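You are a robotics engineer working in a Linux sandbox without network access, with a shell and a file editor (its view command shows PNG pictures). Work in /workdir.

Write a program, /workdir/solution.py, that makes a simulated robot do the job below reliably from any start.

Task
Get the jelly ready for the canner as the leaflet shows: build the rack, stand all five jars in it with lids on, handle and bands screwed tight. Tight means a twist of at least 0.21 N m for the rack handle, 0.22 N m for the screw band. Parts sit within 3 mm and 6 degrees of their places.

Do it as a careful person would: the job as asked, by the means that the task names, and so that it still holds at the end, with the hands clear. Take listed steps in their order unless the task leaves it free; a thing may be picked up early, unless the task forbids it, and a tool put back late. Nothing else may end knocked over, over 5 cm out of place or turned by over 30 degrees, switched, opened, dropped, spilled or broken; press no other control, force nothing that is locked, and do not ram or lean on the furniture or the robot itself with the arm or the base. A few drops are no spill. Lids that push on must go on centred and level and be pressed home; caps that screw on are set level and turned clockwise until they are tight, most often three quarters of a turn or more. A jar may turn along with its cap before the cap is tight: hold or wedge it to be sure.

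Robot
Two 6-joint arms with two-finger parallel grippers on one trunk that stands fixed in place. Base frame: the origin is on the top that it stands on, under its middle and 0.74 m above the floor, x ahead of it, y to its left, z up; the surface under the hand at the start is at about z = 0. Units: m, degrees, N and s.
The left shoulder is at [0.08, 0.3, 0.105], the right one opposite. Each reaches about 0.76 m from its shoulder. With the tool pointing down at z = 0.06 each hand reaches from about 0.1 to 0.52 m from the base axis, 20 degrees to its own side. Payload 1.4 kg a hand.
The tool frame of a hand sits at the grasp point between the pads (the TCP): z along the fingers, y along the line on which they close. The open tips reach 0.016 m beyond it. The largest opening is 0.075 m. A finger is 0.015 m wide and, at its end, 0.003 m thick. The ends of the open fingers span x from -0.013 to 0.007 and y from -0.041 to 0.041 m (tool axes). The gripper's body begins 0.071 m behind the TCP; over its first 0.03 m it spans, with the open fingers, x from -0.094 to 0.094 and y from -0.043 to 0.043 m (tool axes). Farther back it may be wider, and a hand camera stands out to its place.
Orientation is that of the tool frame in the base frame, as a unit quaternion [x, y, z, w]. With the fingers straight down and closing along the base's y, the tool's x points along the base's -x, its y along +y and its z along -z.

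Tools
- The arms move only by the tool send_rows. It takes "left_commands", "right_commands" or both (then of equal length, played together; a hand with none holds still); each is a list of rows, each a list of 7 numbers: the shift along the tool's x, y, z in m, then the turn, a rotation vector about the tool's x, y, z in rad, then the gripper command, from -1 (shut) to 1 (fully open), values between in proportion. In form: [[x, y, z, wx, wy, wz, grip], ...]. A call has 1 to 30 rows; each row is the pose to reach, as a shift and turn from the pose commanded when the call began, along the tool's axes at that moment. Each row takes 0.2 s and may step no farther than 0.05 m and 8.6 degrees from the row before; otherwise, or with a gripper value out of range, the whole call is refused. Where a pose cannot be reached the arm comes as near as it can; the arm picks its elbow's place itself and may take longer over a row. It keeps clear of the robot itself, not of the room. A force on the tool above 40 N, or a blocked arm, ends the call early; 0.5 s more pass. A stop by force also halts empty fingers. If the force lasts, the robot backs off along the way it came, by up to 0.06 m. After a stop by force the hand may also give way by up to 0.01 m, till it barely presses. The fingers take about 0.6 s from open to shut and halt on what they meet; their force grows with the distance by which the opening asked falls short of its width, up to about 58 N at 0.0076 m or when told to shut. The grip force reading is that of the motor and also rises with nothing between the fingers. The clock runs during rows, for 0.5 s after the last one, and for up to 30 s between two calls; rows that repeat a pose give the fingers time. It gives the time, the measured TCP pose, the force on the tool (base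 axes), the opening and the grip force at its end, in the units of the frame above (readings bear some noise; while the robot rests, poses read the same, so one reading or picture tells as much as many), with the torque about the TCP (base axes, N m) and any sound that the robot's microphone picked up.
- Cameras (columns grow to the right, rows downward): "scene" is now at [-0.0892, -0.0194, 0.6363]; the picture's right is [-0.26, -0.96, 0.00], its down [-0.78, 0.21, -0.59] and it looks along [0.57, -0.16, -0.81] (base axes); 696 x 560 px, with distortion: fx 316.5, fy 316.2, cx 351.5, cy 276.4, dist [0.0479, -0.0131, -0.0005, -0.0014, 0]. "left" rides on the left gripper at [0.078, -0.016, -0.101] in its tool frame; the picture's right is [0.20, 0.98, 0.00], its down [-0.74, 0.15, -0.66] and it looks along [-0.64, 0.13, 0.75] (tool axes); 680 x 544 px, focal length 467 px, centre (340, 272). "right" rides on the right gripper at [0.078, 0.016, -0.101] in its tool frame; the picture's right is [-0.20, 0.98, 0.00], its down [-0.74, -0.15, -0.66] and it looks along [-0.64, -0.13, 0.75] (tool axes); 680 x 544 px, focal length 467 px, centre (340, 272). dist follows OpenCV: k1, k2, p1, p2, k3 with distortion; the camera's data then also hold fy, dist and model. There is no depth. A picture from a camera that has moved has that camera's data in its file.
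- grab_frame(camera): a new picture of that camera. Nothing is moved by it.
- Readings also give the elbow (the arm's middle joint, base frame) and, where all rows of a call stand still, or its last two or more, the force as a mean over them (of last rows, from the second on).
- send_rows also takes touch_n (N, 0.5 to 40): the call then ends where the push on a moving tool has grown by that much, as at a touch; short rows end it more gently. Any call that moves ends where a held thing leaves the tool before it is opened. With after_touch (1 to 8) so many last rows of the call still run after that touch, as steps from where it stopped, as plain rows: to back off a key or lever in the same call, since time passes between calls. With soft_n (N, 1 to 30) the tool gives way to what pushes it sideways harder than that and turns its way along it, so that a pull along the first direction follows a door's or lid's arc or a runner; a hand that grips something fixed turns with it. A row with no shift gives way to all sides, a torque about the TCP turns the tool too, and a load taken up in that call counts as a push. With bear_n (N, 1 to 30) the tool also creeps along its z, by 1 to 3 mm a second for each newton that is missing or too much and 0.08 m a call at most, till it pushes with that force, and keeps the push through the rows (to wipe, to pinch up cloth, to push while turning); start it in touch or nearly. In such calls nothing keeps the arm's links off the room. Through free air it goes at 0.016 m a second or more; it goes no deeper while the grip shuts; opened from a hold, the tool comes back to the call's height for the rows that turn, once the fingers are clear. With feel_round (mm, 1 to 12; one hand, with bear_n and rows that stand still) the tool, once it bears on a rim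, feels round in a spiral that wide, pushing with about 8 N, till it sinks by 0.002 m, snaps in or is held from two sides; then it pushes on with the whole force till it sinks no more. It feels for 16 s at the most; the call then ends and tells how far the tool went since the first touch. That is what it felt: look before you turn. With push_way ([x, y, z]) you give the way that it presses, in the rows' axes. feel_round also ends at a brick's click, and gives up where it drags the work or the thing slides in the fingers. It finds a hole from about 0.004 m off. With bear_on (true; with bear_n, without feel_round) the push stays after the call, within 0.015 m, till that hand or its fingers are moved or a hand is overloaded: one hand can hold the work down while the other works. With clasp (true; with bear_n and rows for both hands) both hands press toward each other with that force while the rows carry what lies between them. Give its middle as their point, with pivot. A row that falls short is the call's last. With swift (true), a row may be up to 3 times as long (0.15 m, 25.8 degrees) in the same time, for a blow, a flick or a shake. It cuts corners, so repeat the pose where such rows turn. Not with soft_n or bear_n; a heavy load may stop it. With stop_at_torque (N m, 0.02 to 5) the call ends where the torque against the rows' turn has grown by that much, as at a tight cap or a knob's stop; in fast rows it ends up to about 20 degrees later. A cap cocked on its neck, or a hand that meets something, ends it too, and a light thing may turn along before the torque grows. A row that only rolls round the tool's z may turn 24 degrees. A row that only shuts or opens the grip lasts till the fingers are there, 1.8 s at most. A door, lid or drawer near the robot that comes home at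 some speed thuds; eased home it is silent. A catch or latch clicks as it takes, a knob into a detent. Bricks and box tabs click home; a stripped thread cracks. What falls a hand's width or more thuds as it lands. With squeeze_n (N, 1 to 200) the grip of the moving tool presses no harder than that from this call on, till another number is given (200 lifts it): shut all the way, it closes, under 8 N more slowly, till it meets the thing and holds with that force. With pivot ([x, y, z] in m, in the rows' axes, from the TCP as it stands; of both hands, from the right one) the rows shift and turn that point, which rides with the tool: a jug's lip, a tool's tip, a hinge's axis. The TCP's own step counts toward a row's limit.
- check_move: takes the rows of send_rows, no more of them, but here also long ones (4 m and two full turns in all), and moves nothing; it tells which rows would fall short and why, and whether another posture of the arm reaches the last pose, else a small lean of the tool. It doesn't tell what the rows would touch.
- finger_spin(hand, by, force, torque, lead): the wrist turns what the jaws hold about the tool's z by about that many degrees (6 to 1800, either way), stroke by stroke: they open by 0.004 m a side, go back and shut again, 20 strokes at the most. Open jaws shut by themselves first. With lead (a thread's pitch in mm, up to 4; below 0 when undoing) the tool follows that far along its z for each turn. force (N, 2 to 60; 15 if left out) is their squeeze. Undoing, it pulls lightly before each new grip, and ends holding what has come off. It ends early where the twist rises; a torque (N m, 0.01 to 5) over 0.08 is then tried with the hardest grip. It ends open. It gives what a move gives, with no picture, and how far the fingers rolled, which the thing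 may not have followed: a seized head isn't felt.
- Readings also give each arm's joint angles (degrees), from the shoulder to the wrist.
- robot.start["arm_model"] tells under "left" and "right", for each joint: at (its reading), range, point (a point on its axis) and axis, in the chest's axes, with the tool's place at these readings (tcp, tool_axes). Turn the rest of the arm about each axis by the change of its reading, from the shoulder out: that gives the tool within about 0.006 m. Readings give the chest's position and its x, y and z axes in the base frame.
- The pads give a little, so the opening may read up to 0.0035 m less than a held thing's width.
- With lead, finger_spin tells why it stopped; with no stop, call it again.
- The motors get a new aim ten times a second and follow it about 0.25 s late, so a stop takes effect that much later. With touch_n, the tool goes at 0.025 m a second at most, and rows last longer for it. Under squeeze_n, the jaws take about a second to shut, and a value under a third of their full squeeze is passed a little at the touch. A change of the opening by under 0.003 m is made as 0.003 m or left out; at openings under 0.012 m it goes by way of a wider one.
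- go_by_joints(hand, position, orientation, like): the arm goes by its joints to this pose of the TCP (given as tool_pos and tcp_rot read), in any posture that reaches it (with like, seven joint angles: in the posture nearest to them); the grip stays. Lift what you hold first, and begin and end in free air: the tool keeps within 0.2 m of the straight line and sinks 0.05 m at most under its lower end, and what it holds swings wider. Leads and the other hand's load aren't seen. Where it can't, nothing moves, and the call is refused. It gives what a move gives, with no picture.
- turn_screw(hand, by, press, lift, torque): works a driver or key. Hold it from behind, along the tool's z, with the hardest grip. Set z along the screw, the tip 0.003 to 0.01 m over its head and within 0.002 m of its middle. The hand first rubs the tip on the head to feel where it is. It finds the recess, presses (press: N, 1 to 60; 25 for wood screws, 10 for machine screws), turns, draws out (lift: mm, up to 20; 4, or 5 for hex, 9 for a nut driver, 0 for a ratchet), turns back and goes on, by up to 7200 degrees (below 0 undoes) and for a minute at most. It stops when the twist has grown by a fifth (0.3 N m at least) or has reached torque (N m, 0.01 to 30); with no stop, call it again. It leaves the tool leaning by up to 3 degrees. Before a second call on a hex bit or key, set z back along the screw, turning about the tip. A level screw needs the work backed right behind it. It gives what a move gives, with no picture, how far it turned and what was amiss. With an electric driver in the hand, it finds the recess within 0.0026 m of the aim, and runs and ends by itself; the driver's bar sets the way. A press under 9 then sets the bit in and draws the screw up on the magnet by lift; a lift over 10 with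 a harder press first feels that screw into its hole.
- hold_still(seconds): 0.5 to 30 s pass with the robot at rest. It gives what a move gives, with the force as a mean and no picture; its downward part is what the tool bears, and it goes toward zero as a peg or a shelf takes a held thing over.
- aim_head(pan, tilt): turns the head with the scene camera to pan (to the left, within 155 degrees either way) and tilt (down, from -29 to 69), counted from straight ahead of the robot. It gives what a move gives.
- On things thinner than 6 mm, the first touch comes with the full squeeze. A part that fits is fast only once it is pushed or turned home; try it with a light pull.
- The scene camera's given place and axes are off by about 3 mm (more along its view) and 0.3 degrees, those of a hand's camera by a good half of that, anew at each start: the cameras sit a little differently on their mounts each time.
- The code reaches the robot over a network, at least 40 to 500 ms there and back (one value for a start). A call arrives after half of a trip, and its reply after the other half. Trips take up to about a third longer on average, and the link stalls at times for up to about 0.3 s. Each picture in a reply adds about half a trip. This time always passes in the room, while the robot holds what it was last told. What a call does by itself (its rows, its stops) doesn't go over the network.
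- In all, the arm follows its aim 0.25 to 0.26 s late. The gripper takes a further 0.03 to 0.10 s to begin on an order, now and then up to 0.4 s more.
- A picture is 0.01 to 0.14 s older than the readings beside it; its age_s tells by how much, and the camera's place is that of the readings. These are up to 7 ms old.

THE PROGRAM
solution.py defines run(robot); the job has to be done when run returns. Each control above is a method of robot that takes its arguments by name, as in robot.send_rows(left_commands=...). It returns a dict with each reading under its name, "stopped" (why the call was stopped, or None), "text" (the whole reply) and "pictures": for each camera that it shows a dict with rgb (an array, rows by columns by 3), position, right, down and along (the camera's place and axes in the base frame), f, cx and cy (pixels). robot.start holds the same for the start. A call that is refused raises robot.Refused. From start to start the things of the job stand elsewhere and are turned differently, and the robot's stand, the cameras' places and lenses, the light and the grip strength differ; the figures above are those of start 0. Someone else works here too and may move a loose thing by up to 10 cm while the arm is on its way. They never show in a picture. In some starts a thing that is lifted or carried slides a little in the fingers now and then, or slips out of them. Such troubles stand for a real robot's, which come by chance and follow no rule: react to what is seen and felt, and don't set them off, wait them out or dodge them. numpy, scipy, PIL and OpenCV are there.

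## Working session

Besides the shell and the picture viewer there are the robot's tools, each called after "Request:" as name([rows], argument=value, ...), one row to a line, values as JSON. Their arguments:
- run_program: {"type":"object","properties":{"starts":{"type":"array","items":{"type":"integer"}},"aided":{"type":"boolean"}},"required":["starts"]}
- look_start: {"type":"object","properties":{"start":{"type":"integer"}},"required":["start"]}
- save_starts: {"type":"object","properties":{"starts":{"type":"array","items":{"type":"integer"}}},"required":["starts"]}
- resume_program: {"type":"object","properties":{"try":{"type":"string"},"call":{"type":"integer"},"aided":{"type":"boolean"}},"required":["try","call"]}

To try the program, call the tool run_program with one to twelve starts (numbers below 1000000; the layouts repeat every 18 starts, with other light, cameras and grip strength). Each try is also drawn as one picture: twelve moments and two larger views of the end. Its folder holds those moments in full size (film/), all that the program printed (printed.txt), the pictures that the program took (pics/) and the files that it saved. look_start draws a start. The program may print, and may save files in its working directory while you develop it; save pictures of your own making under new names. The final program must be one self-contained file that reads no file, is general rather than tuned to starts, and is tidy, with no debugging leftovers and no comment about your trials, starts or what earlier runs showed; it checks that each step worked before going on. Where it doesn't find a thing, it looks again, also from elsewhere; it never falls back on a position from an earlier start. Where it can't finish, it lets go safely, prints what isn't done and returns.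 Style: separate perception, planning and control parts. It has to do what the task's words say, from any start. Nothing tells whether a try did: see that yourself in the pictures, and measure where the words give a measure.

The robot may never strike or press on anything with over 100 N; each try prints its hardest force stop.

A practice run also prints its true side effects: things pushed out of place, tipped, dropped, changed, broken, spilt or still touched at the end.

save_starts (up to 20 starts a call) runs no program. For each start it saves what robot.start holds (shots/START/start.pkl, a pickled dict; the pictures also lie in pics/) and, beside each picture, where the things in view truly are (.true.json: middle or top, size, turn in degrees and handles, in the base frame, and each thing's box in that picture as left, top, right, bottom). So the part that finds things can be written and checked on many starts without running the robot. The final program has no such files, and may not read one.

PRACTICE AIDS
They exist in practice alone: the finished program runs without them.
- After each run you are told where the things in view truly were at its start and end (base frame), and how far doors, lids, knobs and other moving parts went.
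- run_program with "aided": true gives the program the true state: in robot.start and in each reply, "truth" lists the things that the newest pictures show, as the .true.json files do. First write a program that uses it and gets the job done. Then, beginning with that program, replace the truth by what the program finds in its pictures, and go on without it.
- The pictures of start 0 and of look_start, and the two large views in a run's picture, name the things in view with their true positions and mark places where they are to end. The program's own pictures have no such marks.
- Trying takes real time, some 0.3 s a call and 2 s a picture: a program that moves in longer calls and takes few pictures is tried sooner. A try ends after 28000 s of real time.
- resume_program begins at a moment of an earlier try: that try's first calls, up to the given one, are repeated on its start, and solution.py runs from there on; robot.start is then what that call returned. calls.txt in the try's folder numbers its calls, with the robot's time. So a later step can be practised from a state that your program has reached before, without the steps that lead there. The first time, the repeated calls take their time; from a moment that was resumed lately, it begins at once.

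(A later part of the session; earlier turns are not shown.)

```bash
cd /workdir; cat dev/src/23_parts.py dev/src/24_survey.py dev/src/21_fit.py
```

```text
# ---------------------------------------------------------------------------
# The parts
# ---------------------------------------------------------------------------

LEANS = (-30, -20, -10, 0, 10, 20, 30, 40)
STEEP_LEANS = (-90, -75, -60, -52, -45, -38, 45, 52, 60, 75, 90)
CROSS_LEANS = (-120, -105, -90, -75, -60, 75, 90, 105, 120)


@dataclass(frozen=True)
class Grip:
    """A way to hold a part between the pads."""

    height: float           # of the gripped spot over the part's foot
    width: float
    depth: float = 0.008    # how far beyond the TCP that spot lies
    squeeze: float = 25
    leans: tuple = LEANS    # angles in degrees that the hand may make with the part's axis
    play: float = 0.016     # how much wider the fingers open to pass it

    @property
    def opening(self):
        return self.width + self.play


@dataclass(eq=False)
class Kind:
    """What is known of a sort of part. Heights count from its foot."""

    name: str
    shape: Turned
    hull: list              # cylinders (radius, from, to) that enclose it
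    marks: list             # spots (colour, point, size) by which it shows from afar
    least: tuple            # how well those marks and its outline have to show
    rests: list             # poses in which it may lie on a level top
    seat: float             # height of its foot in the finished rack
    entry: float            # height of its foot where it begins to go into that seat
    grips: list             # the first is the one by which it is put there
    count: int = 1
    falls: tuple = ()       # further poses in which it may lie once it has been dropped
    slack: float = 0.0003   # how far off its seat's axis it may be as it goes in
    folds: int = 36         # turns about its z that leave it the same
    weight: float = 0.1
    tilt: float = 1.0       # how far it may be tipped on its way
    seat_leans: tuple = (-30, 40)    # how far the hand may lean, in degrees, and still see it go in


def lying(middle, height, headings, slope=0.0):
    """Poses on the side, with the point `middle` of the axis over the origin at that height."""
    return [pose(rot(UP * np.radians(angle)) @ rot((0, np.pi / 2 - slope, 0)), height * UP) @ pose(place=-middle * UP)
            for angle in headings]


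RINGS = [0.0658 * heading(0.4 * np.pi * k) for k in range(5)]
STUD_TOP, PUCK_TOP, KNOB, BAND_ON_JAR = 0.053, 0.017, 0.099, 0.0513
JAR_BODY = [(0, 3.4), (23.2, 3.4), (23.2, 40.6), (17.45, 47.7)]
JAR_RIMS = [(23.2, 3.4), (23.2, 40.6), (26, 2.2)]
JAR_WALLS = [[(23.2, 3.4), (23.2, 40.6)], [(26, 1), (26, 40.6)], [(23.2, 40.6), (17.45, 47.7)]]
LIDDED_JAR = Turned(JAR_BODY + [(17.45, 62), (22, 62), (22, 63.3), (0, 63.3)],
                    JAR_RIMS + [(22, 62), (22, 63.3), (8, 63.3)], JAR_WALLS)
PLATE = Turned([(0, 0), (30, 0), (30, 6), (0, 6)], [(104, 6)])

SPACER = Kind(
    'spacer', Turned([(4.35, 0), (10, 0), (10, 26), (4.35, 26)],
                     [(9.3, 26), (5.05, 26), (10, 0.75), (5.05, 0)], [[(10, 1), (10, 25)]]),
    hull=[(0.01, 0, 0.026)], marks=[('steel', z * UP, 0.005) for z in (0.007, 0.019)], least=(0.25, 0.45),
    rests=[pose()] + lying(0.013, 0.01, range(0, 180, 20)), seat=0.006, entry=STUD_TOP,
    grips=[Grip(0.019, 0.02, squeeze=20, leans=LEANS + STEEP_LEANS)])
DIVIDER = Kind(
    'divider', Wheel(([(4.6, 0), (13, 0), (13, 14), (4.6, 14)], [(12.3, 14), (4.6, 14)], [[(13, 3), (13, 13)]]),
                     [middle + 0.0019 * UP for middle in RINGS], 0.02945, 0.0016),
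    hull=[(0.097, 0, 0.0035), (0.013, 0, 0.014)],
    marks=[('steel', middle + 0.0295 * out, 0.002) for middle in RINGS for out in ring(8)[0]], least=(0.025, 0.42),
    rests=[pose(rot(UP * np.radians(angle))) for angle in range(0, 72, 4)], seat=0.032, entry=STUD_TOP, folds=5,
    grips=[Grip(0.009, 0.025, 0.0115, 40)], weight=0.5)
HANDLE = Kind(
    'handle', Turned([(0, 0), (8.15, 0), (8.15, 10), (4.95, 14), (4.95, 86.3), (11, 86.3), (15.8, 90.4),
                      (15.8, 107.6), (11, 111.7), (0, 111.7)], [(8.15, 0), (15.8, 90.4), (15.8, 107.6), (11, 111.7)],
                     [[(8.15, 0), (8.15, 10)], [(4.95, 14), (4.95, 86.3)], [(15.8, 90.4), (15.8, 107.6)]]),
    hull=[(0.008, 0, 0.086), (0.016, 0.086, 0.112)],
    marks=[('knob', KNOB * UP, 0.008)] + [('steel', z * UP, 0.003) for z in np.arange(0.005, 0.08, 0.014)],
    least=(0.08, 0.52), rests=[pose()] + lying(KNOB, 0.0165, range(0, 360, 6), 0.085), seat=0.046, entry=STUD_TOP,
    grips=[Grip(KNOB, 0.0316, 0.003, 40, (15,) + LEANS + STEEP_LEANS)]
    + [Grip(height, 0.01, 0.011, 40, CROSS_LEANS, 0.012) for height in (0.055, 0.03)],
    weight=0.5, seat_leans=(-60, 20))
JAR = Kind(
    'jar', Turned(JAR_BODY + [(17.45, 53.6), (0, 53.6)], JAR_RIMS + [(17.45, 53.6), (20.8, 61), (17.6, 61)], JAR_WALLS),
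    hull=[(0.026, 0, 0.047), (0.022, 0.047, 0.062)],
    marks=[('jelly', 0.012 * UP, 0.012)] + [('red', z * UP, 0.012) for z in (0.005, 0.025, 0.05)], least=(0.25, 0.25),
    rests=[pose()], falls=lying(0.031, 0.026, range(0, 360, 20)), seat=0.006, entry=0.036, count=5, slack=0.0007,
    grips=[Grip(0.055, 0.042, leans=LEANS + STEEP_LEANS)], weight=1.3, tilt=0.2)
LID = Kind(
    'lid', Turned([(0, 0), (22, 0), (22, 1.3), (0, 1.3)], [(22, 1.3), (22, 0), (8, 1.3)]),
    hull=[(0.022, 0, 0.002)], marks=[('steel', np.zeros(3), 0.012)], least=(0.3, 0.6),
    rests=[pose(place=0.011 * UP)], falls=[pose(place=0.002 * UP)], seat=0.068, entry=0.07, count=5, slack=0.0004,
    grips=[Grip(0.0005, 0.044, 0.0122, 8)])
BAND = Kind(
    'band', Turned([(22.4, 0), (24.6, 0), (24.5, 12.8), (23.85, 13.5), (17.1, 13.5), (17.1, 12.5), (22.4, 12.5)],
                   [(23.85, 13.5), (17.1, 13.5), (24.6, 0.1), (24.25, 2.35), (22.4, 0)], [[(24.55, 3), (24.55, 12)]]),
    hull=[(0.0246, 0, 0.0135)], marks=[('gold', 0.021 * out + 0.012 * UP, 0.004) for out in ring(10)[0]],
    least=(0.08, 0.45), rests=[pose()], seat=0.062, entry=0.0693, count=5,
    falls=[pose(rot((0, np.pi, 0)), 0.0135 * UP)] + lying(0.00675, 0.0246, range(0, 360, 20)),
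    grips=[Grip(0.008, 0.0495, 0.009, leans=LEANS + (-135, -120, -90, -60, -45, 45, 60, 90, 120, 135))])
SEALED_JAR = replace(
    JAR, name='sealed jar',
    shape=Turned(JAR_BODY + [(17.45, 51.3), (24.6, 51.3), (24.5, 64.1), (23.85, 64.8), (0, 64.8)],
                 JAR_RIMS + [(23.85, 64.8), (17.1, 64.8), (24.6, 51.4), (24.25, 53.65)],
                 JAR_WALLS + [[(24.55, 54.3), (24.55, 63.3)]]),
    hull=[(0.026, 0, 0.065)], marks=[('red', z * UP, 0.012) for z in (0.008, 0.03)] + [('gold', 0.058 * UP, 0.012)],
    least=(0.1, 0.25), grips=[Grip(BAND_ON_JAR + 0.008, 0.0495, 0.009, 60, LEANS + STEEP_LEANS)], weight=1.4, tilt=0.3)
GLASS_GRIP = Grip(0.016, 0.052, 0.004, 60, play=0.023)
KINDS = (SPACER, DIVIDER, HANDLE, JAR, LID, BAND)    # in the leaflet's order


def hull_points(kind, frame):
    return apply(frame, np.vstack([ring(int(8 + 500 * radius))[0] * radius + z * UP for radius, low, high in kind.hull
                                   for z in np.linspace(low, high, int((high - low) / 0.012) + 2)]))


@dataclass(eq=False)
class Part:
    kind: Kind
    frame: np.ndarray
    sure: bool = False    # seen from close by, or set down by a hand

    @property
    def middle(self):
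        return apply(self.frame, self.kind.hull[-1][2] / 2 * UP)

    @property
    def upright(self):
        return abs(self.frame[2, 2]) > 0.7

    def near(self, others, reach):
        return any(distance(self.middle, other.middle) < reach for other in others)

    def columns(self):
        """The room that it takes, as columns for a map of heights."""
        slope = np.hypot(*self.frame[:2, 2])
        ends = [(apply(self.frame, [low * UP, high * UP]), radius) for radius, low, high in self.kind.hull]
        return [(axis, radius, axis[:, 2].max() + radius * slope) for axis, radius in ends]


# ---------------------------------------------------------------------------
# Perception: the table as the head camera shows it
# ---------------------------------------------------------------------------

# Log ratios of red and of blue to green, counted from those of the table's wood.
COLOURS = {'wood': (0.02, 0), 'mat': (-0.51, 0.16), 'steel': (-0.29, 0.36), 'jelly': (0.18, 0.3),
           'knob': (0.72, 0.28), 'gold': (-0.14, -0.25), 'cloth': (-0.8, 0.45)}
MAT_TOP = 0.008
MAT_CORNERS = np.array([(-0.15, -0.136, 0), (0.15, -0.136, 0), (0.15, 0.136, 0), (-0.15, 0.136, 0)])
STRIP_CORNERS = np.array([(-0.15, 0.185, 0), (0.17, 0.185, 0), (0.17, 0.4, 0), (-0.15, 0.4, 0)])    # from a mat's middle
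LEAFLET_CORNERS = np.array([(0.13, 0.209, 0.22), (0, 0.209, 0.003), (0, -0.209, 0.003), (0.13, -0.209, 0.22)])
MAT = Lines((MAT_CORNERS[k - 1], MAT_CORNERS[k], 40) for k in range(4))
LEAFLET = Lines((LEAFLET_CORNERS[k], LEAFLET_CORNERS[k + 1], 40) for k in range(3))
LEVEL = np.array([0.01, 0.01, 1e-4, 1e-4, 1e-4, 0.04])    # spread of a thing that can only slide and turn


class Overview:
    """A picture from the head, redrawn as plans of the table: one for each colour and height."""

    CELL = 0.0025
    GRID = np.stack(np.meshgrid(np.arange(-0.04, 0.72, CELL), np.arange(-0.85, 0.85, CELL), [0.0], indexing='ij'),
                    -1)[:, :, 0]

    def __init__(self, view):
        self.view = view
        tones = np.log(cv2.GaussianBlur(view.rgb.astype(np.float32), (0, 0), 0.6) + 4)
        chroma = tones[..., [0, 2]] - tones[..., 1:2]
        pixels = view.project(self.GRID[:240:4, 140:-140:4])
        table = sample(chroma, pixels)[view.shows(pixels)]
        wood = table[(table[:, 0] > 0.15) & (table[:, 1] < -0.15)]
        chroma -= np.median(wood, 0) if len(wood) > 20 else (0.3, -0.42)
        likeness = np.array([np.exp(-np.sum((chroma - c) ** 2, -1) / 0.03) for c in COLOURS.values()], np.float32)
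        self.shares = dict(zip(COLOURS, likeness / (likeness.sum(0) + 1e-3)))
        self.shares['red'] = self.shares['jelly'] + self.shares['knob']
        self.pixels = cache(lambda height: view.project(self.GRID + height * UP))

    def plan(self, colour, height, unseen=0.0):
        """How much of a colour shows at each spot of that height."""
        pixels = self.pixels(round(height, 3))
        return np.where(self.view.shows(pixels), sample(self.shares[colour], pixels), np.float32(unseen))

    def patch(self, colour, height, length, width, ahead=0.0):
        """A colour's mean share in a rectangle round each spot, or round a spot that lies farther ahead."""
        mean = cv2.blur(self.plan(colour, height, unseen=0.4), (round(width / self.CELL), round(length / self.CELL)))
        return np.roll(mean, -round(ahead / self.CELL), 0)

    def peaks(self, score, apart, count):
        """The cells of the highest scores that are not too near each other."""
        size = 2 * round(apart / self.CELL) + 1
        cells = np.argwhere((score == cv2.dilate(score, np.ones((size, size), np.uint8))) & (score > 0.01))
        return [tuple(cell) for cell in cells[np.argsort(-score[tuple(cells.T)])[:count]]]

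    def best_fits(self, shape, score, height, count):
        fits = [fit_outline(self.view, shape, [pose(place=self.GRID[cell] + height * UP)], LEVEL, 0.01)
                for cell in self.peaks(score, 0.08, count)]
        return [frame for frame, fit in sorted(fits, key=second, reverse=True) if fit > 0.35]

    def find_mats(self):
        score = self.patch('mat', MAT_TOP, 0.3, 0.27) - self.patch('mat', MAT_TOP, 0.34, 0.31)
        return self.best_fits(MAT, score * (score > 0.06), MAT_TOP, 2)

    def find_leaflet(self):
        score = (self.patch('steel', 0.017, 0.02, 0.42, 0.01) - self.patch('steel', 0, 0.02, 0.42, -0.01)
                 - 0.6 * self.patch('steel', 0.017, 0.02, 0.48, 0.01))
        score[-20:] = 0
        return self.best_fits(LEAFLET, score, 0, 1)

    def find_plate(self):
        score = self.patch('steel', PLATE_TOP, 0.17, 0.17) - 1.3 * self.patch('steel', PLATE_TOP, 0.27, 0.27)
        return self.best_fits(PLATE, score, 0, 3)[:1]

    def candidates(self, kind, rests, zone, count):
        """Poses within the zone at which a kind's marks show best, each with how well they do."""
        @cache
        def contrast(colour, height, size):
            plan = self.plan(colour, height)
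            near, far = (cv2.GaussianBlur(plan, (0, 0), sigma / self.CELL) for sigma in (0.7 * size, 2.5 * size))
            return near - 1.2 * far

        def score(rest):
            by_colour = {}
            for colour, point, size in kind.marks:
                x, y, z = apply(rest, point)
                plan, cells = contrast(colour, round(z + MAT_TOP / 2, 3), size), np.rint(np.divide((x, y), self.CELL))
                by_colour.setdefault(colour, []).append(np.roll(plan, -cells.astype(int), (0, 1)))
            means = np.maximum([np.mean(plans, 0) for plans in by_colour.values()], 0)
            return means.prod(0) ** (1 / len(means)) * zone

        scores = np.array([score(rest) for rest in rests])
        best = scores.max(0)
        return [(shifted(rests[scores[:, row, column].argmax()], self.GRID[row, column]), best[row, column])
                for row, column in self.peaks(best, 0.03, count)]


def hide_robot(view, arms):
    """Masks the mast, the arms and the plates that they stand on."""
    view.hide(tube_points((0, 0, -0.02), (0, 0, 0.06), 0.06))
    view.hide(tube_points((0, 0, 0), (-0.12, 0, 0.45), 0.028))
    for arm in arms:
        view.hide(BASES[arm.side] + box_points((-0.04, -0.105, 0), (0.04, 0.105, 0.01), 1))
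        for link, points in zip(link_frames(arm.side, arm.q), (COLUMN, UPPER_ARM, FOREARM, WRIST)):
            view.hide(apply(link, points))
        view.hide(apply(arm.tool, hand_points(arm.side, FULL_OPENING)))


# ---------------------------------------------------------------------------
# Perception: fitting a part's outline to a picture
# ---------------------------------------------------------------------------

EDGE_LEVEL = 0.12    # change of tone over two pixels that counts as half an edge


def ring(count):
    """Outward directions and tangents round a level circle."""
    angles = (np.arange(count) + 0.5) * 2 * np.pi / count
    out = np.c_[np.cos(angles), np.sin(angles), np.zeros(count)]
    return out, np.cross(UP, out)


def along_line(a, b, count):
    a, b = np.asarray(a, float), np.asarray(b, float)
    return a + (np.arange(count)[:, None] + 0.5) / count * (b - a), np.tile(unit(b - a), (count, 1))


class Lines:
    """A shape whose outline is the same straight edges from every side: (from, to, number of points)."""

    middle = np.zeros(3)

    def __init__(self, edges):
        self.traced = tuple(map(np.vstack, zip(*(along_line(*edge) for edge in edges))))

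    def outline(self, eye):
        return self.traced


class Turned:
    """A part that is round about its z, with its origin in its foot. Sizes are (radius, height) in mm."""

    def __init__(self, solid, rims, walls=()):
        self.rims = np.reshape(rims, (-1, 2)) / 1000
        self.walls = np.reshape(walls, (-1, 2, 2)) / 1000
        self.middle = np.mean(solid, 0) * (0, 0.001) @ [[0, 0, 0], UP]
        section = np.zeros((520, 160), np.uint8)
        both_halves = [(20 + 4 * (r if r > 0 else -5), 20 + 4 * z) for r, z in solid]
        cv2.fillPoly(section, [np.round(both_halves).astype(np.int32)], 1)
        self.section = cv2.erode(section, np.ones((3, 3), np.uint8))

    def contains(self, points):
        column = np.minimum(20.5 + 4000 * np.hypot(points[..., 0], points[..., 1]), 159).astype(int)
        return self.section[np.clip(20.5 + 4000 * points[..., 2], 0, 519).astype(int), column]

    def blocks(self, points, eye):
        """Whether the part itself stands between these points and the eye."""
        way = (eye - points) / np.linalg.norm(eye - points, axis=1, keepdims=True)
        return self.contains(points[:, None] + way[:, None] * np.geomspace(0.0008, 0.12, 60)[:, None]).any(1)

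    def edges(self, eye):
        pieces = []
        for radius, height in self.rims:
            out, tangent = ring(int(14 + 1500 * radius))
            pieces.append((out * radius + height * UP, tangent))
        for (r0, z0), (r1, z1) in self.walls:
            cosine = (r0 + (r1 - r0) / (z1 - z0) * (eye[2] - z0)) / max(np.hypot(eye[0], eye[1]), 1e-6)
            for turn in (-1, 1) if abs(cosine) < 1 else ():
                out = heading(bearing(eye) + turn * np.arccos(cosine))
                pieces.append(along_line(out * r0 + z0 * UP, out * r1 + z1 * UP, int(2 + 400 * abs(z1 - z0))))
        return pieces

    def outline(self, eye):
        """Points on the edges that show from the eye, and the edges' directions there."""
        points, tangents = map(np.vstack, zip(*self.edges(eye)))
        shown = ~self.blocks(points, eye)
        return points[shown], tangents[shown]


class Wheel(Turned):
    """A hub with wire rings round it."""

    def __init__(self, hub, ring_middles, ring_radius, wire_radius):
        super().__init__(*hub)
        self.ring_middles, self.ring_radius, self.wire_radius = ring_middles, ring_radius, wire_radius

    def edges(self, eye):
        pieces = super().edges(eye)
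        out, tangent = ring(24)
        for middle in self.ring_middles:
            wire = middle + out * self.ring_radius
            across = np.cross(tangent, eye - wire)
            across *= self.wire_radius / np.linalg.norm(across, axis=1, keepdims=True)
            pieces += [(wire + across, tangent), (wire - across, tangent)]
        return pieces


class Group:
    """Parts, each a shape and a pose, as one shape. Others may stand in the way without counting to it."""

    middle = np.zeros(3)

    def __init__(self, members, screens=()):
        self.members, self.screens = list(members), list(screens)

    def outline(self, eye):
        pieces = []
        for member in self.members:
            shape, frame = member
            points, tangents = shape.outline(apply(inverse(frame), eye))
            points, tangents = apply(frame, points), tangents @ frame[:3, :3].T
            for other in self.members + self.screens:
                if other is not member and len(points):
                    shown = ~other[0].blocks(apply(inverse(other[1]), points), apply(inverse(other[1]), eye))
                    points, tangents = points[shown], tangents[shown]
            pieces.append((points, tangents))
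        return tuple(map(np.vstack, zip(*pieces)))


def trace(view, shape, frame):
    """The outline of a shape where the picture shows it: base-frame points, pixels and pixel normals."""
    points, tangents = shape.outline(apply(inverse(frame), view.eye))
    points, tangents = apply(frame, points), tangents @ frame[:3, :3].T
    pixels = view.project(points)
    way = view.project(points + 1e-4 * tangents) - pixels
    normals = way[:, ::-1] * (1, -1) / np.maximum(np.linalg.norm(way, axis=1, keepdims=True), 1e-9)
    shown = view.shows(pixels)
    return points[shown], pixels[shown], normals[shown]


def point_weights(view, points, pixels):
    """Lets outline points count for less where they crowd together, as on a rim that is seen edge on."""
    apart = 0.0014 * view.focal / np.linalg.norm(points.mean(0) - view.eye)
    return 1 / cKDTree(pixels).query_ball_point(pixels, apart, return_length=True)


def edge_strength(view, pixels, normals):
    """How plainly an edge runs through each pixel across its normal, from 0 to 1."""
    xx, xy, yy = np.moveaxis(sample(view.slopes(), pixels), -1, 0)
    across = np.abs(xx * normals[..., 0] ** 2 + 2 * xy * normals[..., 0] * normals[..., 1] + yy * normals[..., 1] ** 2)
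    plain = np.maximum(np.sqrt(across) - np.sqrt(np.abs(xx + yy - across)), 0)
    return plain / (plain + EDGE_LEVEL)


def nearest_edges(view, pixels, normals, reach):
    """For each pixel, the distance along its normal to the likeliest edge, and that edge's strength."""
    steps = np.arange(-np.ceil(2 * reach) - 1, np.ceil(2 * reach) + 2) / 2
    line = pixels[:, None] + normals[:, None] * steps[:, None]
    sideways = normals[:, None, ::-1] * (1.3, -1.3)
    strength = sum(edge_strength(view, line + k * sideways, normals[:, None]) for k in (-1, 0, 1)) / 3
    before, peak, after = strength[:, :-2], strength[:, 1:-1], strength[:, 2:]
    merit = np.where((peak > before) & (peak >= after), peak, 0) * np.exp(-(steps[1:-1] / reach) ** 2)
    best = np.arange(len(pixels)), merit.argmax(1)
    bend = np.minimum(before[best] - 2 * peak[best] + after[best], -1e-6)
    distance = steps[1:-1][best[1]] + np.clip(0.25 * (before[best] - after[best]) / bend, -0.25, 0.25)
    return distance, np.where(merit[best] > 0, peak[best], 0)


def best_shifts(view, pixels, normals, weights, reach, count):
    """The shifts of an outline in the picture, within reach, that lay it on most edges."""
    steps = np.arange(-reach, reach + 1, 1.5)
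    shifts = np.stack(np.meshgrid(steps, steps), -1).reshape(-1, 2)
    thin = slice(None, None, len(pixels) // 120 + 1)
    score = (edge_strength(view, shifts[:, None] + pixels[thin], normals[thin]) @ weights[thin]).reshape(len(steps), -1)
    score = cv2.GaussianBlur(score.astype(np.float32), (0, 0), 0.8)
    peaks = np.flatnonzero(score == cv2.dilate(score, np.ones((5, 5), np.uint8)))
    return shifts[peaks[np.argsort(-score.ravel()[peaks])[:count]]]


def settle_outline(view, shape, frame, guess, spread, axes, reaches):
    """Draws the outline onto the nearest edges, held near the guess by the spread of each motion."""
    to_base = np.kron(np.eye(2), axes)
    for reach in reaches:
        points, pixels, normals = trace(view, shape, frame)
        if len(points) < 12:
            break
        distance, strength = nearest_edges(view, pixels, normals, reach)
        strength *= point_weights(view, points, pixels)
        pivot, held = apply(frame, shape.middle), apply(guess, shape.middle)
        slope = np.stack([np.sum((view.project(points + 1e-5 * a) - pixels) * normals, 1) for a in np.eye(3)], 1) * 1e5
        rates = np.c_[slope, np.cross(points - pivot, slope)] @ to_base * spread
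        strayed = np.r_[pivot - held, gap(guess, frame)[3:]] @ to_base / spread
        step = np.zeros(6)
        for _ in range(5):
            weight = 0.4 * strength / (1 + ((distance - rates @ step) / (0.3 * reach)) ** 2) ** 2
            step = np.linalg.solve((rates.T * weight) @ rates + np.eye(6), (rates.T * weight) @ distance - strayed)
        step = to_base @ (step * spread)
        frame = pose(rot(step[3:]), pivot + step[:3]) @ shifted(frame, -pivot)
    return frame


def support(view, shape, frame):
    """How well the picture bears out this pose, from 0 to 1."""
    points, pixels, normals = trace(view, shape, frame)
    if len(pixels) < 12:
        return 0.0
    distance, strength = nearest_edges(view, pixels, normals, 2)
    return float(np.average(np.minimum(strength / 0.4, 1) * np.exp(-(distance / 1.2) ** 2),
                            weights=point_weights(view, points, pixels)))


def fit_outline(view, shape, guesses, spread, search, axes=np.eye(3)):
    """The pose, within `search` m of one of the guesses, that fits the picture best, and its support."""
    best = guesses[0], 0.0
    for guess in guesses:
        points, pixels, normals = trace(view, shape, guess)
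        if len(points) < 12:
            continue
        middle = apply(guess, shape.middle)
        scale = view.focal / ((middle - view.eye) @ view.frame[:3, 2])
        wide = axes * np.asarray(spread[:3]) ** 2 @ axes.T
        rates = np.stack([view.project(middle + 1e-4 * a) - view.project(middle) for a in np.eye(3)], 1) * 1e4
        for shift in best_shifts(view, pixels, normals, point_weights(view, points, pixels), min(search * scale, 70), 3):
            start = shifted(guess, wide @ rates.T @ np.linalg.solve(rates @ wide @ rates.T, shift))
            frame = settle_outline(view, shape, start, guess, np.asarray(spread), axes, (5, 4, 3, 2.5, 2, 2))
            best = max(best, (frame, support(view, shape, frame)), key=second)
    return best
```

```bash
cd /workdir; cat dev/src/31_plan.py dev/src/30_room.py
```

```text
# ---------------------------------------------------------------------------
# Planning: grasps, and the hops by which a part gets to its place
# ---------------------------------------------------------------------------

CROWDING_COSTS = (0, 0.7, 2.5, 7)
HOP_COST = 3.0
APPROACH, HOVER, TURNING_PLAY = 0.06, 0.016, 0.01
BAND_TILT, TWIST, FIRST_TURN = np.radians([9, 33, 70])
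END_FOR_END = pose(rot((0, np.pi, 0)), 0.026 * UP)    # the spacer is the same either way up


@dataclass
class Spot:
    """A pose for a part: its place in the rack if that has a number, else somewhere outside it."""

    frame: np.ndarray
    place: int = None
    cost: float = 0.0
    empty: bool = True    # the part is yet to be lowered onto it


@dataclass
class Hop:
    """One arm takes a part, which lies at `frame`, and brings it to a spot."""

    part: Part
    frame: np.ndarray
    side: str
    grip: Grip
    lean: float
    tool: np.ndarray
    spot: Spot
    cost: float


def grasp(grip, lean, phase=0):
    """The tool's pose in the frame of a part that it holds."""
    return backed(tool_pose(grip.height * UP, np.radians(phase), np.radians(lean)), grip.depth)


def turned(tool, frame, angle):
    """The tool's pose after the part at `frame` has been turned about its axis."""
    return frame @ pose(rot(UP * angle)) @ inverse(frame) @ tool


def tipped(tool, centre, angle):
    """The tool's pose when it leans farther by turning about a point."""
    return pose(rot(-angle * tool[:3, 1]), centre) @ shifted(tool, -centre)


def lifted(frame, tool):
    """The tool's pose after it has lifted a part from where it stood or lay."""
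    return backed(tool, 0, 0.025) if abs(frame[2, 2]) > 0.7 else backed(tool, 0.02, 0.012)


def picking_poses(frame, tool):
    return [backed(tool, 0, 0.004), backed(tool, APPROACH), backed(tool, APPROACH / 2), lifted(frame, tool)]


def seating_poses(kind, frame, tool):
    poses = [backed(tool, 0, 0.002), backed(tool, 0, kind.entry - kind.seat + HOVER), backed(tool, 0.035)]
    if kind is HANDLE:
        poses += [backed(turned(tool, frame, -FIRST_TURN * part), 0, 0.005) for part in (0.35, 0.7, 1.05)]
    if kind is BAND:
        poses.append(backed(tipped(tool, frame[:3, 3], BAND_TILT), 0, 0.01))
    return poses


def strain(q, tool):
    """How awkward a posture is."""
    spare = np.minimum(q - JOINT_LOW, JOINT_HIGH - q)
    return 0.25 * q[5] ** 2 + 0.6 * q[4] ** 2 + 3 * tool[2, 1] ** 2 + 5 * np.sum(np.maximum(0.25 - spare, 0))


def stance(model, kind, grip, spot, hold, room):
    """The cost and the tool pose of the best way round to hold a part so at a spot."""
    mover, options, best = Mover(model, grip.opening, looking=True), [], (np.inf, None)
    for k in range(kind.folds):
        tool = spot.frame @ pose(rot(UP * 2 * np.pi * k / kind.folds)) @ hold
        if abs(tool[2, 1]) < 0.52 and (q := model.joints(tool, 0.07)) is not None:
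            if not spot.empty or shoulder_lever(model.side, q, spot.frame[:3, 3]) > 0.12:
                options.append((strain(q, tool), k, tool))
    for cost, _, tool in sorted(options):
        worst = 0
        for passed in picking_poses(spot.frame, tool) if spot.place is None else seating_poses(kind, spot.frame, tool):
            if worst >= len(CROWDING_COSTS) or cost + CROWDING_COSTS[worst] >= best[0]:
                break
            worst = max(worst, mover.crowding(passed, room, 0.04)[0])
        if worst < len(CROWDING_COSTS) and cost + CROWDING_COSTS[worst] < best[0]:
            best = cost + CROWDING_COSTS[worst], tool
    return best


def parked(side):
    """A pose in which an arm hides nothing of the work from the head."""
    return forward(side, np.radians([112 * np.sign(BASES[side][1]), 10, -15, -15, 0, 0]))


def lookouts(model):
    """Poses from which a hand's camera sees the table, first of all what the arm's base hides from the head."""
    base = BASES[model.side]
    for radius, height, lean in ((0.15, 0.15, -0.12), (0.34, 0.2, 0.35)):
        for swing in np.radians([60, 5, -50]) * np.sign(base[1]):
            tools = (tool_pose(base + (radius + more) * heading(swing) + height * UP, swing, lean + more)
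                     for more in np.arange(0, 0.1, 0.01))
            yield from itertools.islice((tool for tool in tools if model.joints(tool, 0.05) is not None), 1)


def plate_lookouts(model, middle):
    """Unlike postures in which a hand's camera sees the plate."""
    toward, far = bearing(middle - BASES[model.side]), distance(middle, BASES[model.side])
    for turn, back, height, lean in ((0, 0.14, 0.17, 10), (-55, 0.08, 0.16, 12), (-30, 0.04, 0.15, 25), (0, 0.18, 0.21, 25),
                                     (30, 0.04, 0.15, 25), (55, 0.08, 0.16, 12), (0, 0.08, 0.14, 5)):
        yaw = toward + np.radians(turn) * min(1, 0.3 / far) ** 1.5
        tools = (pose(rot(np.radians(lean + 40 * more) * heading(toward - np.pi / 2)) @ tool_pose(0, yaw)[:3, :3],
                      middle - (back + more) * heading(yaw) + height * UP) for more in np.arange(0, 0.3, 0.01))
        yield from itertools.islice((tool for tool in tools if model.joints(tool, 0.05) is not None), 1)


class Planner:
    def __init__(self, world, models, shunned):
        self.world, self.models, self.shunned = world, models, shunned

    def seat_room(self, kind, place):
        """The room without what belongs in this place."""
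        return Room(self.world.columns(skip=place) if kind.count > 1 else self.world.columns(without=kind))

    def free_points(self, room, radius, count):
        """Level spots near the rack that have free space of this radius and more round them."""
        world, sides = self.world, [mat[1, 3] for mat in self.world.mats]
        free = cv2.distanceTransform((room.tops[-1] < MAT_TOP + 1e-3).view(np.uint8), cv2.DIST_L2, 5) * Room.CELL
        points = np.array([(x, y, 0) for x in np.arange(0.13, world.leaflet[0, 3] - 0.05, 0.015)
                           for y in np.arange(min(sides) - 0.1, max(sides) + 0.1, 0.015)])
        from_rack = np.hypot(*(points - world.rack[:3, 3])[:, :2].T)
        spare = np.minimum(free[room.cells(points)], from_rack - PLATE_RADIUS) - radius
        chosen = []
        for k in np.argsort(from_rack - 2 * np.minimum(spare, 0.05)):
            if (len(chosen) < count and spare[k] > 0.02 and abs(world.inside_mat(points[k])) > min(radius, 0.045) + 0.012
                    and all(distance(points[k], other) > 0.065 for other in chosen)):
                chosen.append(points[k] + world.ground(points[k]) * UP)
        return chosen

    def rests(self, part, room):
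        """Spots where a part may be set down on its way. A lid is best taken up again from a puck."""
        kind = part.kind
        if kind is LID:
            spots = [Spot(pose(place=puck * (1, 1, 0) + (PUCK_TOP + 0.002) * UP)) for puck in self.world.pucks
                     if all(distance(puck, other.middle) > 0.045 for other in self.world.loose if other is not part)]
            return spots + [Spot(shifted(LID.falls[0], point), cost=6) for point in self.free_points(room, 0.022, 4)]
        spots = [Spot(pose(place=point), cost=2 * (kind is HANDLE))
                 for point in self.free_points(room, kind.hull[0][0], 14)]
        if kind in (SPACER, HANDLE) or kind is BAND and BAND in self.world.upset:
            half = kind.hull[-1][2] / 2
            spots += [Spot(shifted(rest, point), cost=1 + 4 * (kind is BAND))
                      for point in self.free_points(room, max(half, kind.hull[0][0]) + 0.01, 5)
                      for rest in lying(half, kind.hull[-1][0], range(0, 360, 45))]
        return spots

    def nearest_rest(self, side, cargo, grip):
        """The best spot for setting down what a hand holds, or None."""
        room = Room(self.world.columns())
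        options = [(stance(self.models[side], cargo.kind, grip, spot, inverse(cargo.frame), room)[0] + spot.cost, spot)
                   for spot in self.rests(cargo, room)]
        return min((option for option in options if option[0] < np.inf), key=first, default=(0, None))[1]

    def holds(self, kind, spot, room):
        """For each arm and grasp, the cost and the tool pose of holding a part at this spot."""
        found = {}
        for side, grip in itertools.product(SIDES, kind.grips if spot.place is None else kind.grips[:1]):
            if distance(spot.frame[:3, 3], BASES[side]) > 0.72:
                continue
            for lean, phase in itertools.product(grip.leans, range(0, 360 // kind.folds, 12)):
                hold = grasp(grip, lean, phase)
                if (kind.shape.contains(apply(hold, hand_points(side, grip.width + 0.003))).any()
                        or spot.place is not None and not kind.seat_leans[0] <= lean <= kind.seat_leans[1]):
                    continue
                cost, tool = stance(self.models[side], kind, grip, spot, hold, room)
                if tool is not None:
                    slant = np.arccos(min(-tool[2, 2], 1)) if spot.place is None else 1.5 * np.radians(lean)
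                    found[side, grip, lean, phase] = cost + spot.cost + slant ** 2 + self.shunned[kind, side, lean], tool
        return found

    def next_hop(self, kind, places):
        """The first hop of the cheapest way to get one of the loose parts of a kind into one of these places."""
        parts = [part for part in self.world.loose if part.kind is kind]
        rooms = {part: Room(self.world.columns(part)) for part in parts}
        picks = [(part, frame, self.holds(kind, Spot(frame, empty=False), rooms[part])) for part in parts
                 for frame in [part.frame] + [part.frame @ END_FOR_END] * (kind is SPACER)]
        picks, onward = [pick for pick in picks if pick[2]], {}
        for place in places:
            spot = Spot(self.world.rack @ self.world.seat(kind, place), place)
            self.merge(onward, spot, self.holds(kind, spot, self.seat_room(kind, place)), 0)
        best = self.cheapest(picks, onward)
        if not picks or best and best.cost < 2 * HOP_COST:
            return best
        part = min(picks, key=lambda pick: min(map(first, pick[2].values())))[0]
        rests = [(spot, self.holds(kind, spot, rooms[part])) for spot in self.rests(part, rooms[part])]
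        for _ in range(3):
            before = dict(onward)
            for spot, holds in rests:
                rest = min((cost + before[key][0] for key, (cost, _) in holds.items() if key in before), default=np.inf)
                self.merge(onward, spot, holds, rest + HOP_COST)
        by_rests = self.cheapest([pick for pick in picks if pick[0] is part], onward)
        return min(filter(None, (best, by_rests)), key=lambda hop: hop.cost, default=None)

    @staticmethod
    def merge(onward, spot, holds, rest):
        """Notes this spot as the one to go to with each grasp for which it is the cheapest so far."""
        for key, (cost, _) in holds.items():
            if cost + rest < onward.get(key, (np.inf,))[0]:
                onward[key] = cost + rest, spot

    @staticmethod
    def cheapest(picks, onward):
        hops = [Hop(part, frame, *key[:3], tool, onward[key][1], cost + onward[key][0])
                for part, frame, holds in picks for key, (cost, tool) in holds.items() if key in onward]
        return min(hops, key=lambda hop: hop.cost, default=None)

    def turning(self, kind, place, frame):
        """The arm, tool pose and angle for the longest clockwise strokes on a part in the rack, or None."""
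        room, grip, options, step = self.seat_room(kind, place), kind.grips[0], [], np.pi / 18
        for side, lean in itertools.product(SIDES, LEANS):
            mover, looker = (Mover(self.models[side], grip.width + TURNING_PLAY, None, looking) for looking in (0, 1))
            tools = [turned(frame @ grasp(grip, lean), frame, -k * step) for k in range(36)]
            crowding = np.array([mover.crowding(tool, room, 0.07)[0] for tool in tools])
            for start, tool in enumerate(tools):
                at_start = max(looker.crowding(backed(tool, back), room, 0.07)[0] for back in (0.01, 0.025))
                for count in range(3, 19 if kind is HANDLE else 10):
                    if (worst := max(at_start, np.roll(crowding, -start)[:count + 1].max())) >= len(CROWDING_COSTS):
                        break
                    middle = tools[(start + count // 2) % 36]
                    cost = (25 / count + CROWDING_COSTS[int(worst)] + 2 * np.radians(lean) ** 2
                            + strain(solve_joints(side, middle), middle))
                    options.append((cost, side, tool, count * step))
        return min(options, key=first)[1:] if options else None

    def lifts(self, place):
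        """The arms, leans and tool poses that can take a sealed jar out of its ring, the best first."""
        spot = Spot(self.world.rack @ self.world.placed[SEALED_JAR, place], place)
        holds = self.holds(SEALED_JAR, spot, self.seat_room(SEALED_JAR, place))
        return [(side, lean, tool) for (side, _, lean, _), (_, tool) in sorted(holds.items(), key=lambda h: h[1][0])]

    def meeting(self, side, held, room):
        """Where one hand can twist a jar's band while the other holds its glass.

        Returns the first one's pose and the other's in the jar's frame, or None."""
        other, width = opposite(side), SEALED_JAR.grips[0].width + TURNING_PLAY
        twister, bare = Mover(self.models[side], width, Part(SEALED_JAR, held)), Mover(self.models[side], width)
        holder, best = Mover(self.models[other], FULL_OPENING), (0.012, None)
        for z, tilt, x, y in itertools.product((0.08, 0.11, 0.14), (35, 50), (0.2, 0.16, 0.24, 0.28),
                                               (0.06, 0.12, 0, -0.06)):
            foot = np.array([x, np.sign(BASES[side][1]) * y, z])
            toward = bearing(foot - BASES[other])
            jar = pose(rot(np.radians(tilt) * heading(toward + np.pi / 2)), foot)
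            for lean in (85, 70):
                hold = jar @ grasp(GLASS_GRIP, lean + tilt, np.degrees(toward))
                crowding, q = holder.crowding(hold, room, 0.15)
                if crowding or holder.crowding(backed(hold, APPROACH), room, 0.1)[0]:
                    continue
                body = cKDTree(holder.body(hold, q))
                for spin in np.radians(range(0, 360, 20)):
                    tools = [turned(jar @ inverse(held), jar, spin - angle) for angle in (0, TWIST / 2, TWIST)]
                    states = [twister.crowding(tool, room, 0.1) for tool in tools]
                    if not any(crowding for crowding, _ in states):
                        arms = np.vstack([bare.body(tool, q) for tool, (_, q) in zip(tools, states)])
                        between = min(body.query(arms, distance_upper_bound=0.04)[0].min(), 0.04)
                        best = max(best, (between, (tools[0], inverse(tools[0] @ held) @ hold)), key=first)
            if best[0] > 0.026:
                break
        return best[1]


# ---------------------------------------------------------------------------
# Planning: free space and routes through it
# ---------------------------------------------------------------------------

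def box_points(low, high, step=0.009):
    """Points on the faces of a box."""
    ticks = [np.linspace(a, b, int(abs(b - a) / step) + 2) for a, b in zip(low, high)]
    points = np.stack(np.meshgrid(*ticks), -1).reshape(-1, 3)
    return points[np.any((points == low) | (points == high), axis=1)]


def tube_points(a, b, radius, step=0.02):
    """Points on the wall of a tube from a to b."""
    middles, ways = along_line(a, b, int(np.linalg.norm(np.subtract(b, a)) / step) + 2)
    across = np.linalg.svd(ways[:1])[2][1:]
    return (middles[:, None] + radius * ring(10)[0][:, :2] @ across).reshape(-1, 3)


@cache
def hand_points(side, width):
    """Points on the hand's skin, in tool axes."""
    pieces = [box_points(PALM.min(0), PALM.max(0), 0.012),
              apply(camera_mount(side), box_points((-0.0115, -0.0115, -0.023), (0.0115, 0.0115, 0))),
              tube_points((0.08, 0, -0.11), (-0.02, 0, -0.114), 0.007, 0.012),
              tube_points((-0.044, 0, -0.086), (-0.044, 0, -0.2), 0.031), tube_points((-0.08, 0, -0.086), (-0.08, 0, -0.11), 0.018)]
    for z in np.linspace(0.0155, -0.066, 16):
        low, high, thick = (np.interp(-z, -FINGER_LEVELS[:, 0], FINGER_LEVELS[:, k]) for k in (1, 2, 3))
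        for y in (width / 2, width / 2 + thick):
            line = np.linspace((low, y, z), (high, y, z), int((high - low) / 0.008) + 2)
            pieces += [line, line * (1, -1, 1)]
    return np.vstack(pieces)


COLUMN = tube_points((0, 0, 0), (0, 0, 0.14), 0.055)
UPPER_ARM = tube_points((0.02, 0, 0.09), (0.02, 0, 0.39), 0.05)
FOREARM = np.vstack([tube_points((0.06, 0, 0.425), (0.28, 0, 0.429), 0.04),
                     tube_points((0.02, -0.05, 0.369), (0.02, 0.05, 0.369), 0.05)])
WRIST = np.vstack([tube_points((0.24, 0, 0.355), (0.37, 0, 0.355), 0.034),
                   tube_points((0.265, -0.045, 0.429), (0.265, 0.045, 0.429), 0.036)])


CHANCE = np.random.default_rng(0)
LEVERS = np.array([0.35, 0.35, 0.3, 0.22, 0.2, 0.1])    # m that the hand moves for a radian of each joint
REACH_MARKS = np.array([(0, 0, 0.02), (0.1, 0, -0.1), (-0.1, 0.05, -0.06), (-0.1, -0.05, -0.06)])


def travel(a, b):
    """How far the hand's outermost corners move from one pose to another."""
    return np.linalg.norm(apply(a, REACH_MARKS) - apply(b, REACH_MARKS), axis=1).max()


def backed(tool, back, up=0.0):
    return shifted(tool, up * UP - back * tool[:3, 2])


class Room:
    """The height of whatever stands on each spot of the table, with everything grown by several margins."""

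    MARGINS = (0.014, 0.008, 0.003, 0.0)
    CELL = 0.002
    CORNER = np.array([-0.5, -0.9])
    SHAPE = np.array([900, 650])

    def __init__(self, columns, bodies=None):
        """A column is a ground outline, a radius round that and a height. Bodies are points on the other arm."""
        self.bodies = None if bodies is None else cKDTree(bodies)
        self.tops = np.empty((len(self.MARGINS), *self.SHAPE), np.float32)
        for top, margin in zip(self.tops, self.MARGINS):
            top[:] = 0.3 * margin
            for outline, radius, height in sorted(columns, key=lambda column: column[2]):
                cells = np.round((np.reshape(outline, (-1, 3))[:, :2] - self.CORNER) / self.CELL * 8).astype(np.int32)
                level = height + margin * (1 if height > 0.02 else 0.3)
                cv2.fillConvexPoly(top, cells, level, shift=3)
                cv2.polylines(top, [cells[np.r_[:len(cells), 0]]], False, level,
                              max(1, round(2 * (radius + margin) / self.CELL)), shift=3)

    def cells(self, points):
        cells = ((points[..., :2] - self.CORNER) / self.CELL + 0.5).astype(int)
        return np.clip(cells[..., 1], 0, self.SHAPE[0] - 1), np.clip(cells[..., 0], 0, self.SHAPE[1] - 1)

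    def crowding(self, points):
        """How many of the margins these points break."""
        rows, columns = self.cells(points)
        broken = int(np.sum(np.any(points[:, 2] <= self.tops[:, rows, columns], axis=1)))
        if self.bodies is not None and broken < len(self.MARGINS):
            nearest = self.bodies.query(points[::2], distance_upper_bound=0.03)[0].min()
            broken = max(broken, int(np.sum(nearest < np.add(self.MARGINS, 0.008))))
        return broken


class Mover:
    """An arm with a certain opening and cargo (a part in tool axes), for asking where it may be."""

    def __init__(self, model, width, cargo=None, looking=False):
        """If it is looking, the line from its camera to the fingers has to be free, too."""
        self.model, self.side, self.cargo = model, model.side, cargo
        self.points = hand_points(self.side, round(width, 3))
        if looking:
            self.points = np.vstack([self.points, np.linspace(model.mount[:3, 3], (0, 0, 0.03), 21)[1:13]])
        if cargo:
            self.points = np.vstack([self.points, hull_points(cargo.kind, cargo.frame)])

    def body(self, tool, q):
        links = link_frames(self.side, q)
        return np.vstack([apply(tool, self.points), apply(links[2], FOREARM), apply(links[3], WRIST)])

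    def crowding(self, tool, room, margin=0.03):
        """How many of the room's margins the arm breaks in this pose, and its joints; infinitely many out of reach."""
        q = self.model.joints(tool, margin)
        return np.inf if q is None else room.crowding(self.body(tool, q)), q

    def route(self, start, goal, room):
        """A free way between two poses, as wide of things as may be: the joints at its corners, or None."""
        ends = [(end, *self.crowding(end, room, -0.1)) for end in (start, goal)]
        if any(q is None for _, _, q in ends):
            return None
        lowest = min(start[2, 3], goal[2, 3], 0.08) - 0.012
        steepest = self.cargo and max(map(self.tilt, (start, goal))) + self.cargo.kind.tilt

        def fits(q):
            tool = forward(self.side, q)
            if tool[2, 3] < lowest or self.cargo and self.tilt(tool) > steepest:
                return False
            crowding, solved = self.crowding(tool, room, -0.1)
            allowed = max(usual, *(min(tight, 3) - int(travel(tool, end) / 0.03) for end, tight, _ in ends))
            return crowding <= allowed and abs(solved[0] - q[0]) < 0.01 and self.wrist_radius(tool) > 0.04

        limits = JOINT_LOW + self.model.offset + 0.05, JOINT_HIGH + self.model.offset - 0.05
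        for usual, tries in ((0, 250), (1, 250), (2, 1200)):
            if corners := find_way(ends[0][2], ends[1][2], limits, fits, tries):
                return straighten(corners, fits)
        return None

    def tilt(self, tool):
        return np.arccos(np.clip((tool @ self.cargo.frame)[2, 2], -1, 1))

    def wrist_radius(self, tool):
        return distance(apply(tool, WRIST_CENTRE), BASES[self.side])


def span(a, b):
    """About how far the hand moves between two joint positions."""
    return np.linalg.norm((b - a) * LEVERS, axis=-1)


def steps(a, b):
    return np.linspace(a, b, int(span(a, b) / 0.008) + 2)[1:]


def is_free(a, b, fits):
    path = steps(a, b)
    return all(fits(path[k]) for k in sorted(range(len(path) - 1), key=lambda k: -(k + 1 & ~k)))


def find_way(start, goal, limits, fits, tries):
    """Grows a tree of free straight moves from either end, toward random aims and each other, till they meet."""
    if is_free(start, goal, fits):
        return [start, goal]
    trees = [[start]], [[goal]]
    for count in range(tries):
        aim = np.clip(start + (goal - start) * CHANCE.uniform(-0.2, 1.2, 6) + CHANCE.normal(0, 0.3, 6), *limits)
        chains = {}
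        for end in (count % 2, 1 - count % 2):
            chain = trees[end][span(np.array([chain[-1] for chain in trees[end]]), aim).argmin()]
            if reached := list(itertools.takewhile(fits, steps(chain[-1], aim))):
                trees[end].extend(chain + [q] for q in reached[::-4])
                chain = chain + reached[-1:]
            chains[end], aim = chain, chain[-1]
        if span(chains[0][-1], chains[1][-1]) < 1e-6:
            return chains[0] + chains[1][-2::-1]
    return None


def straighten(corners, fits):
    """Shortens a way by going, from either end in turn, straight to the farthest point that can be reached."""
    for _ in range(4 if len(corners) > 2 else 0):
        points = [corners[0], *itertools.chain(*(steps(a, b)[::-3][::-1] for a, b in zip(corners, corners[1:])))]
        reached = [0]
        while (here := reached[-1]) < len(points) - 1:
            farther = range(len(points) - 1, here + 1, -1)
            reached.append(next((k for k in farther if is_free(points[here], points[k], fits)), here + 1))
        corners = [points[k] for k in reached[::-1]]
    return corners
```

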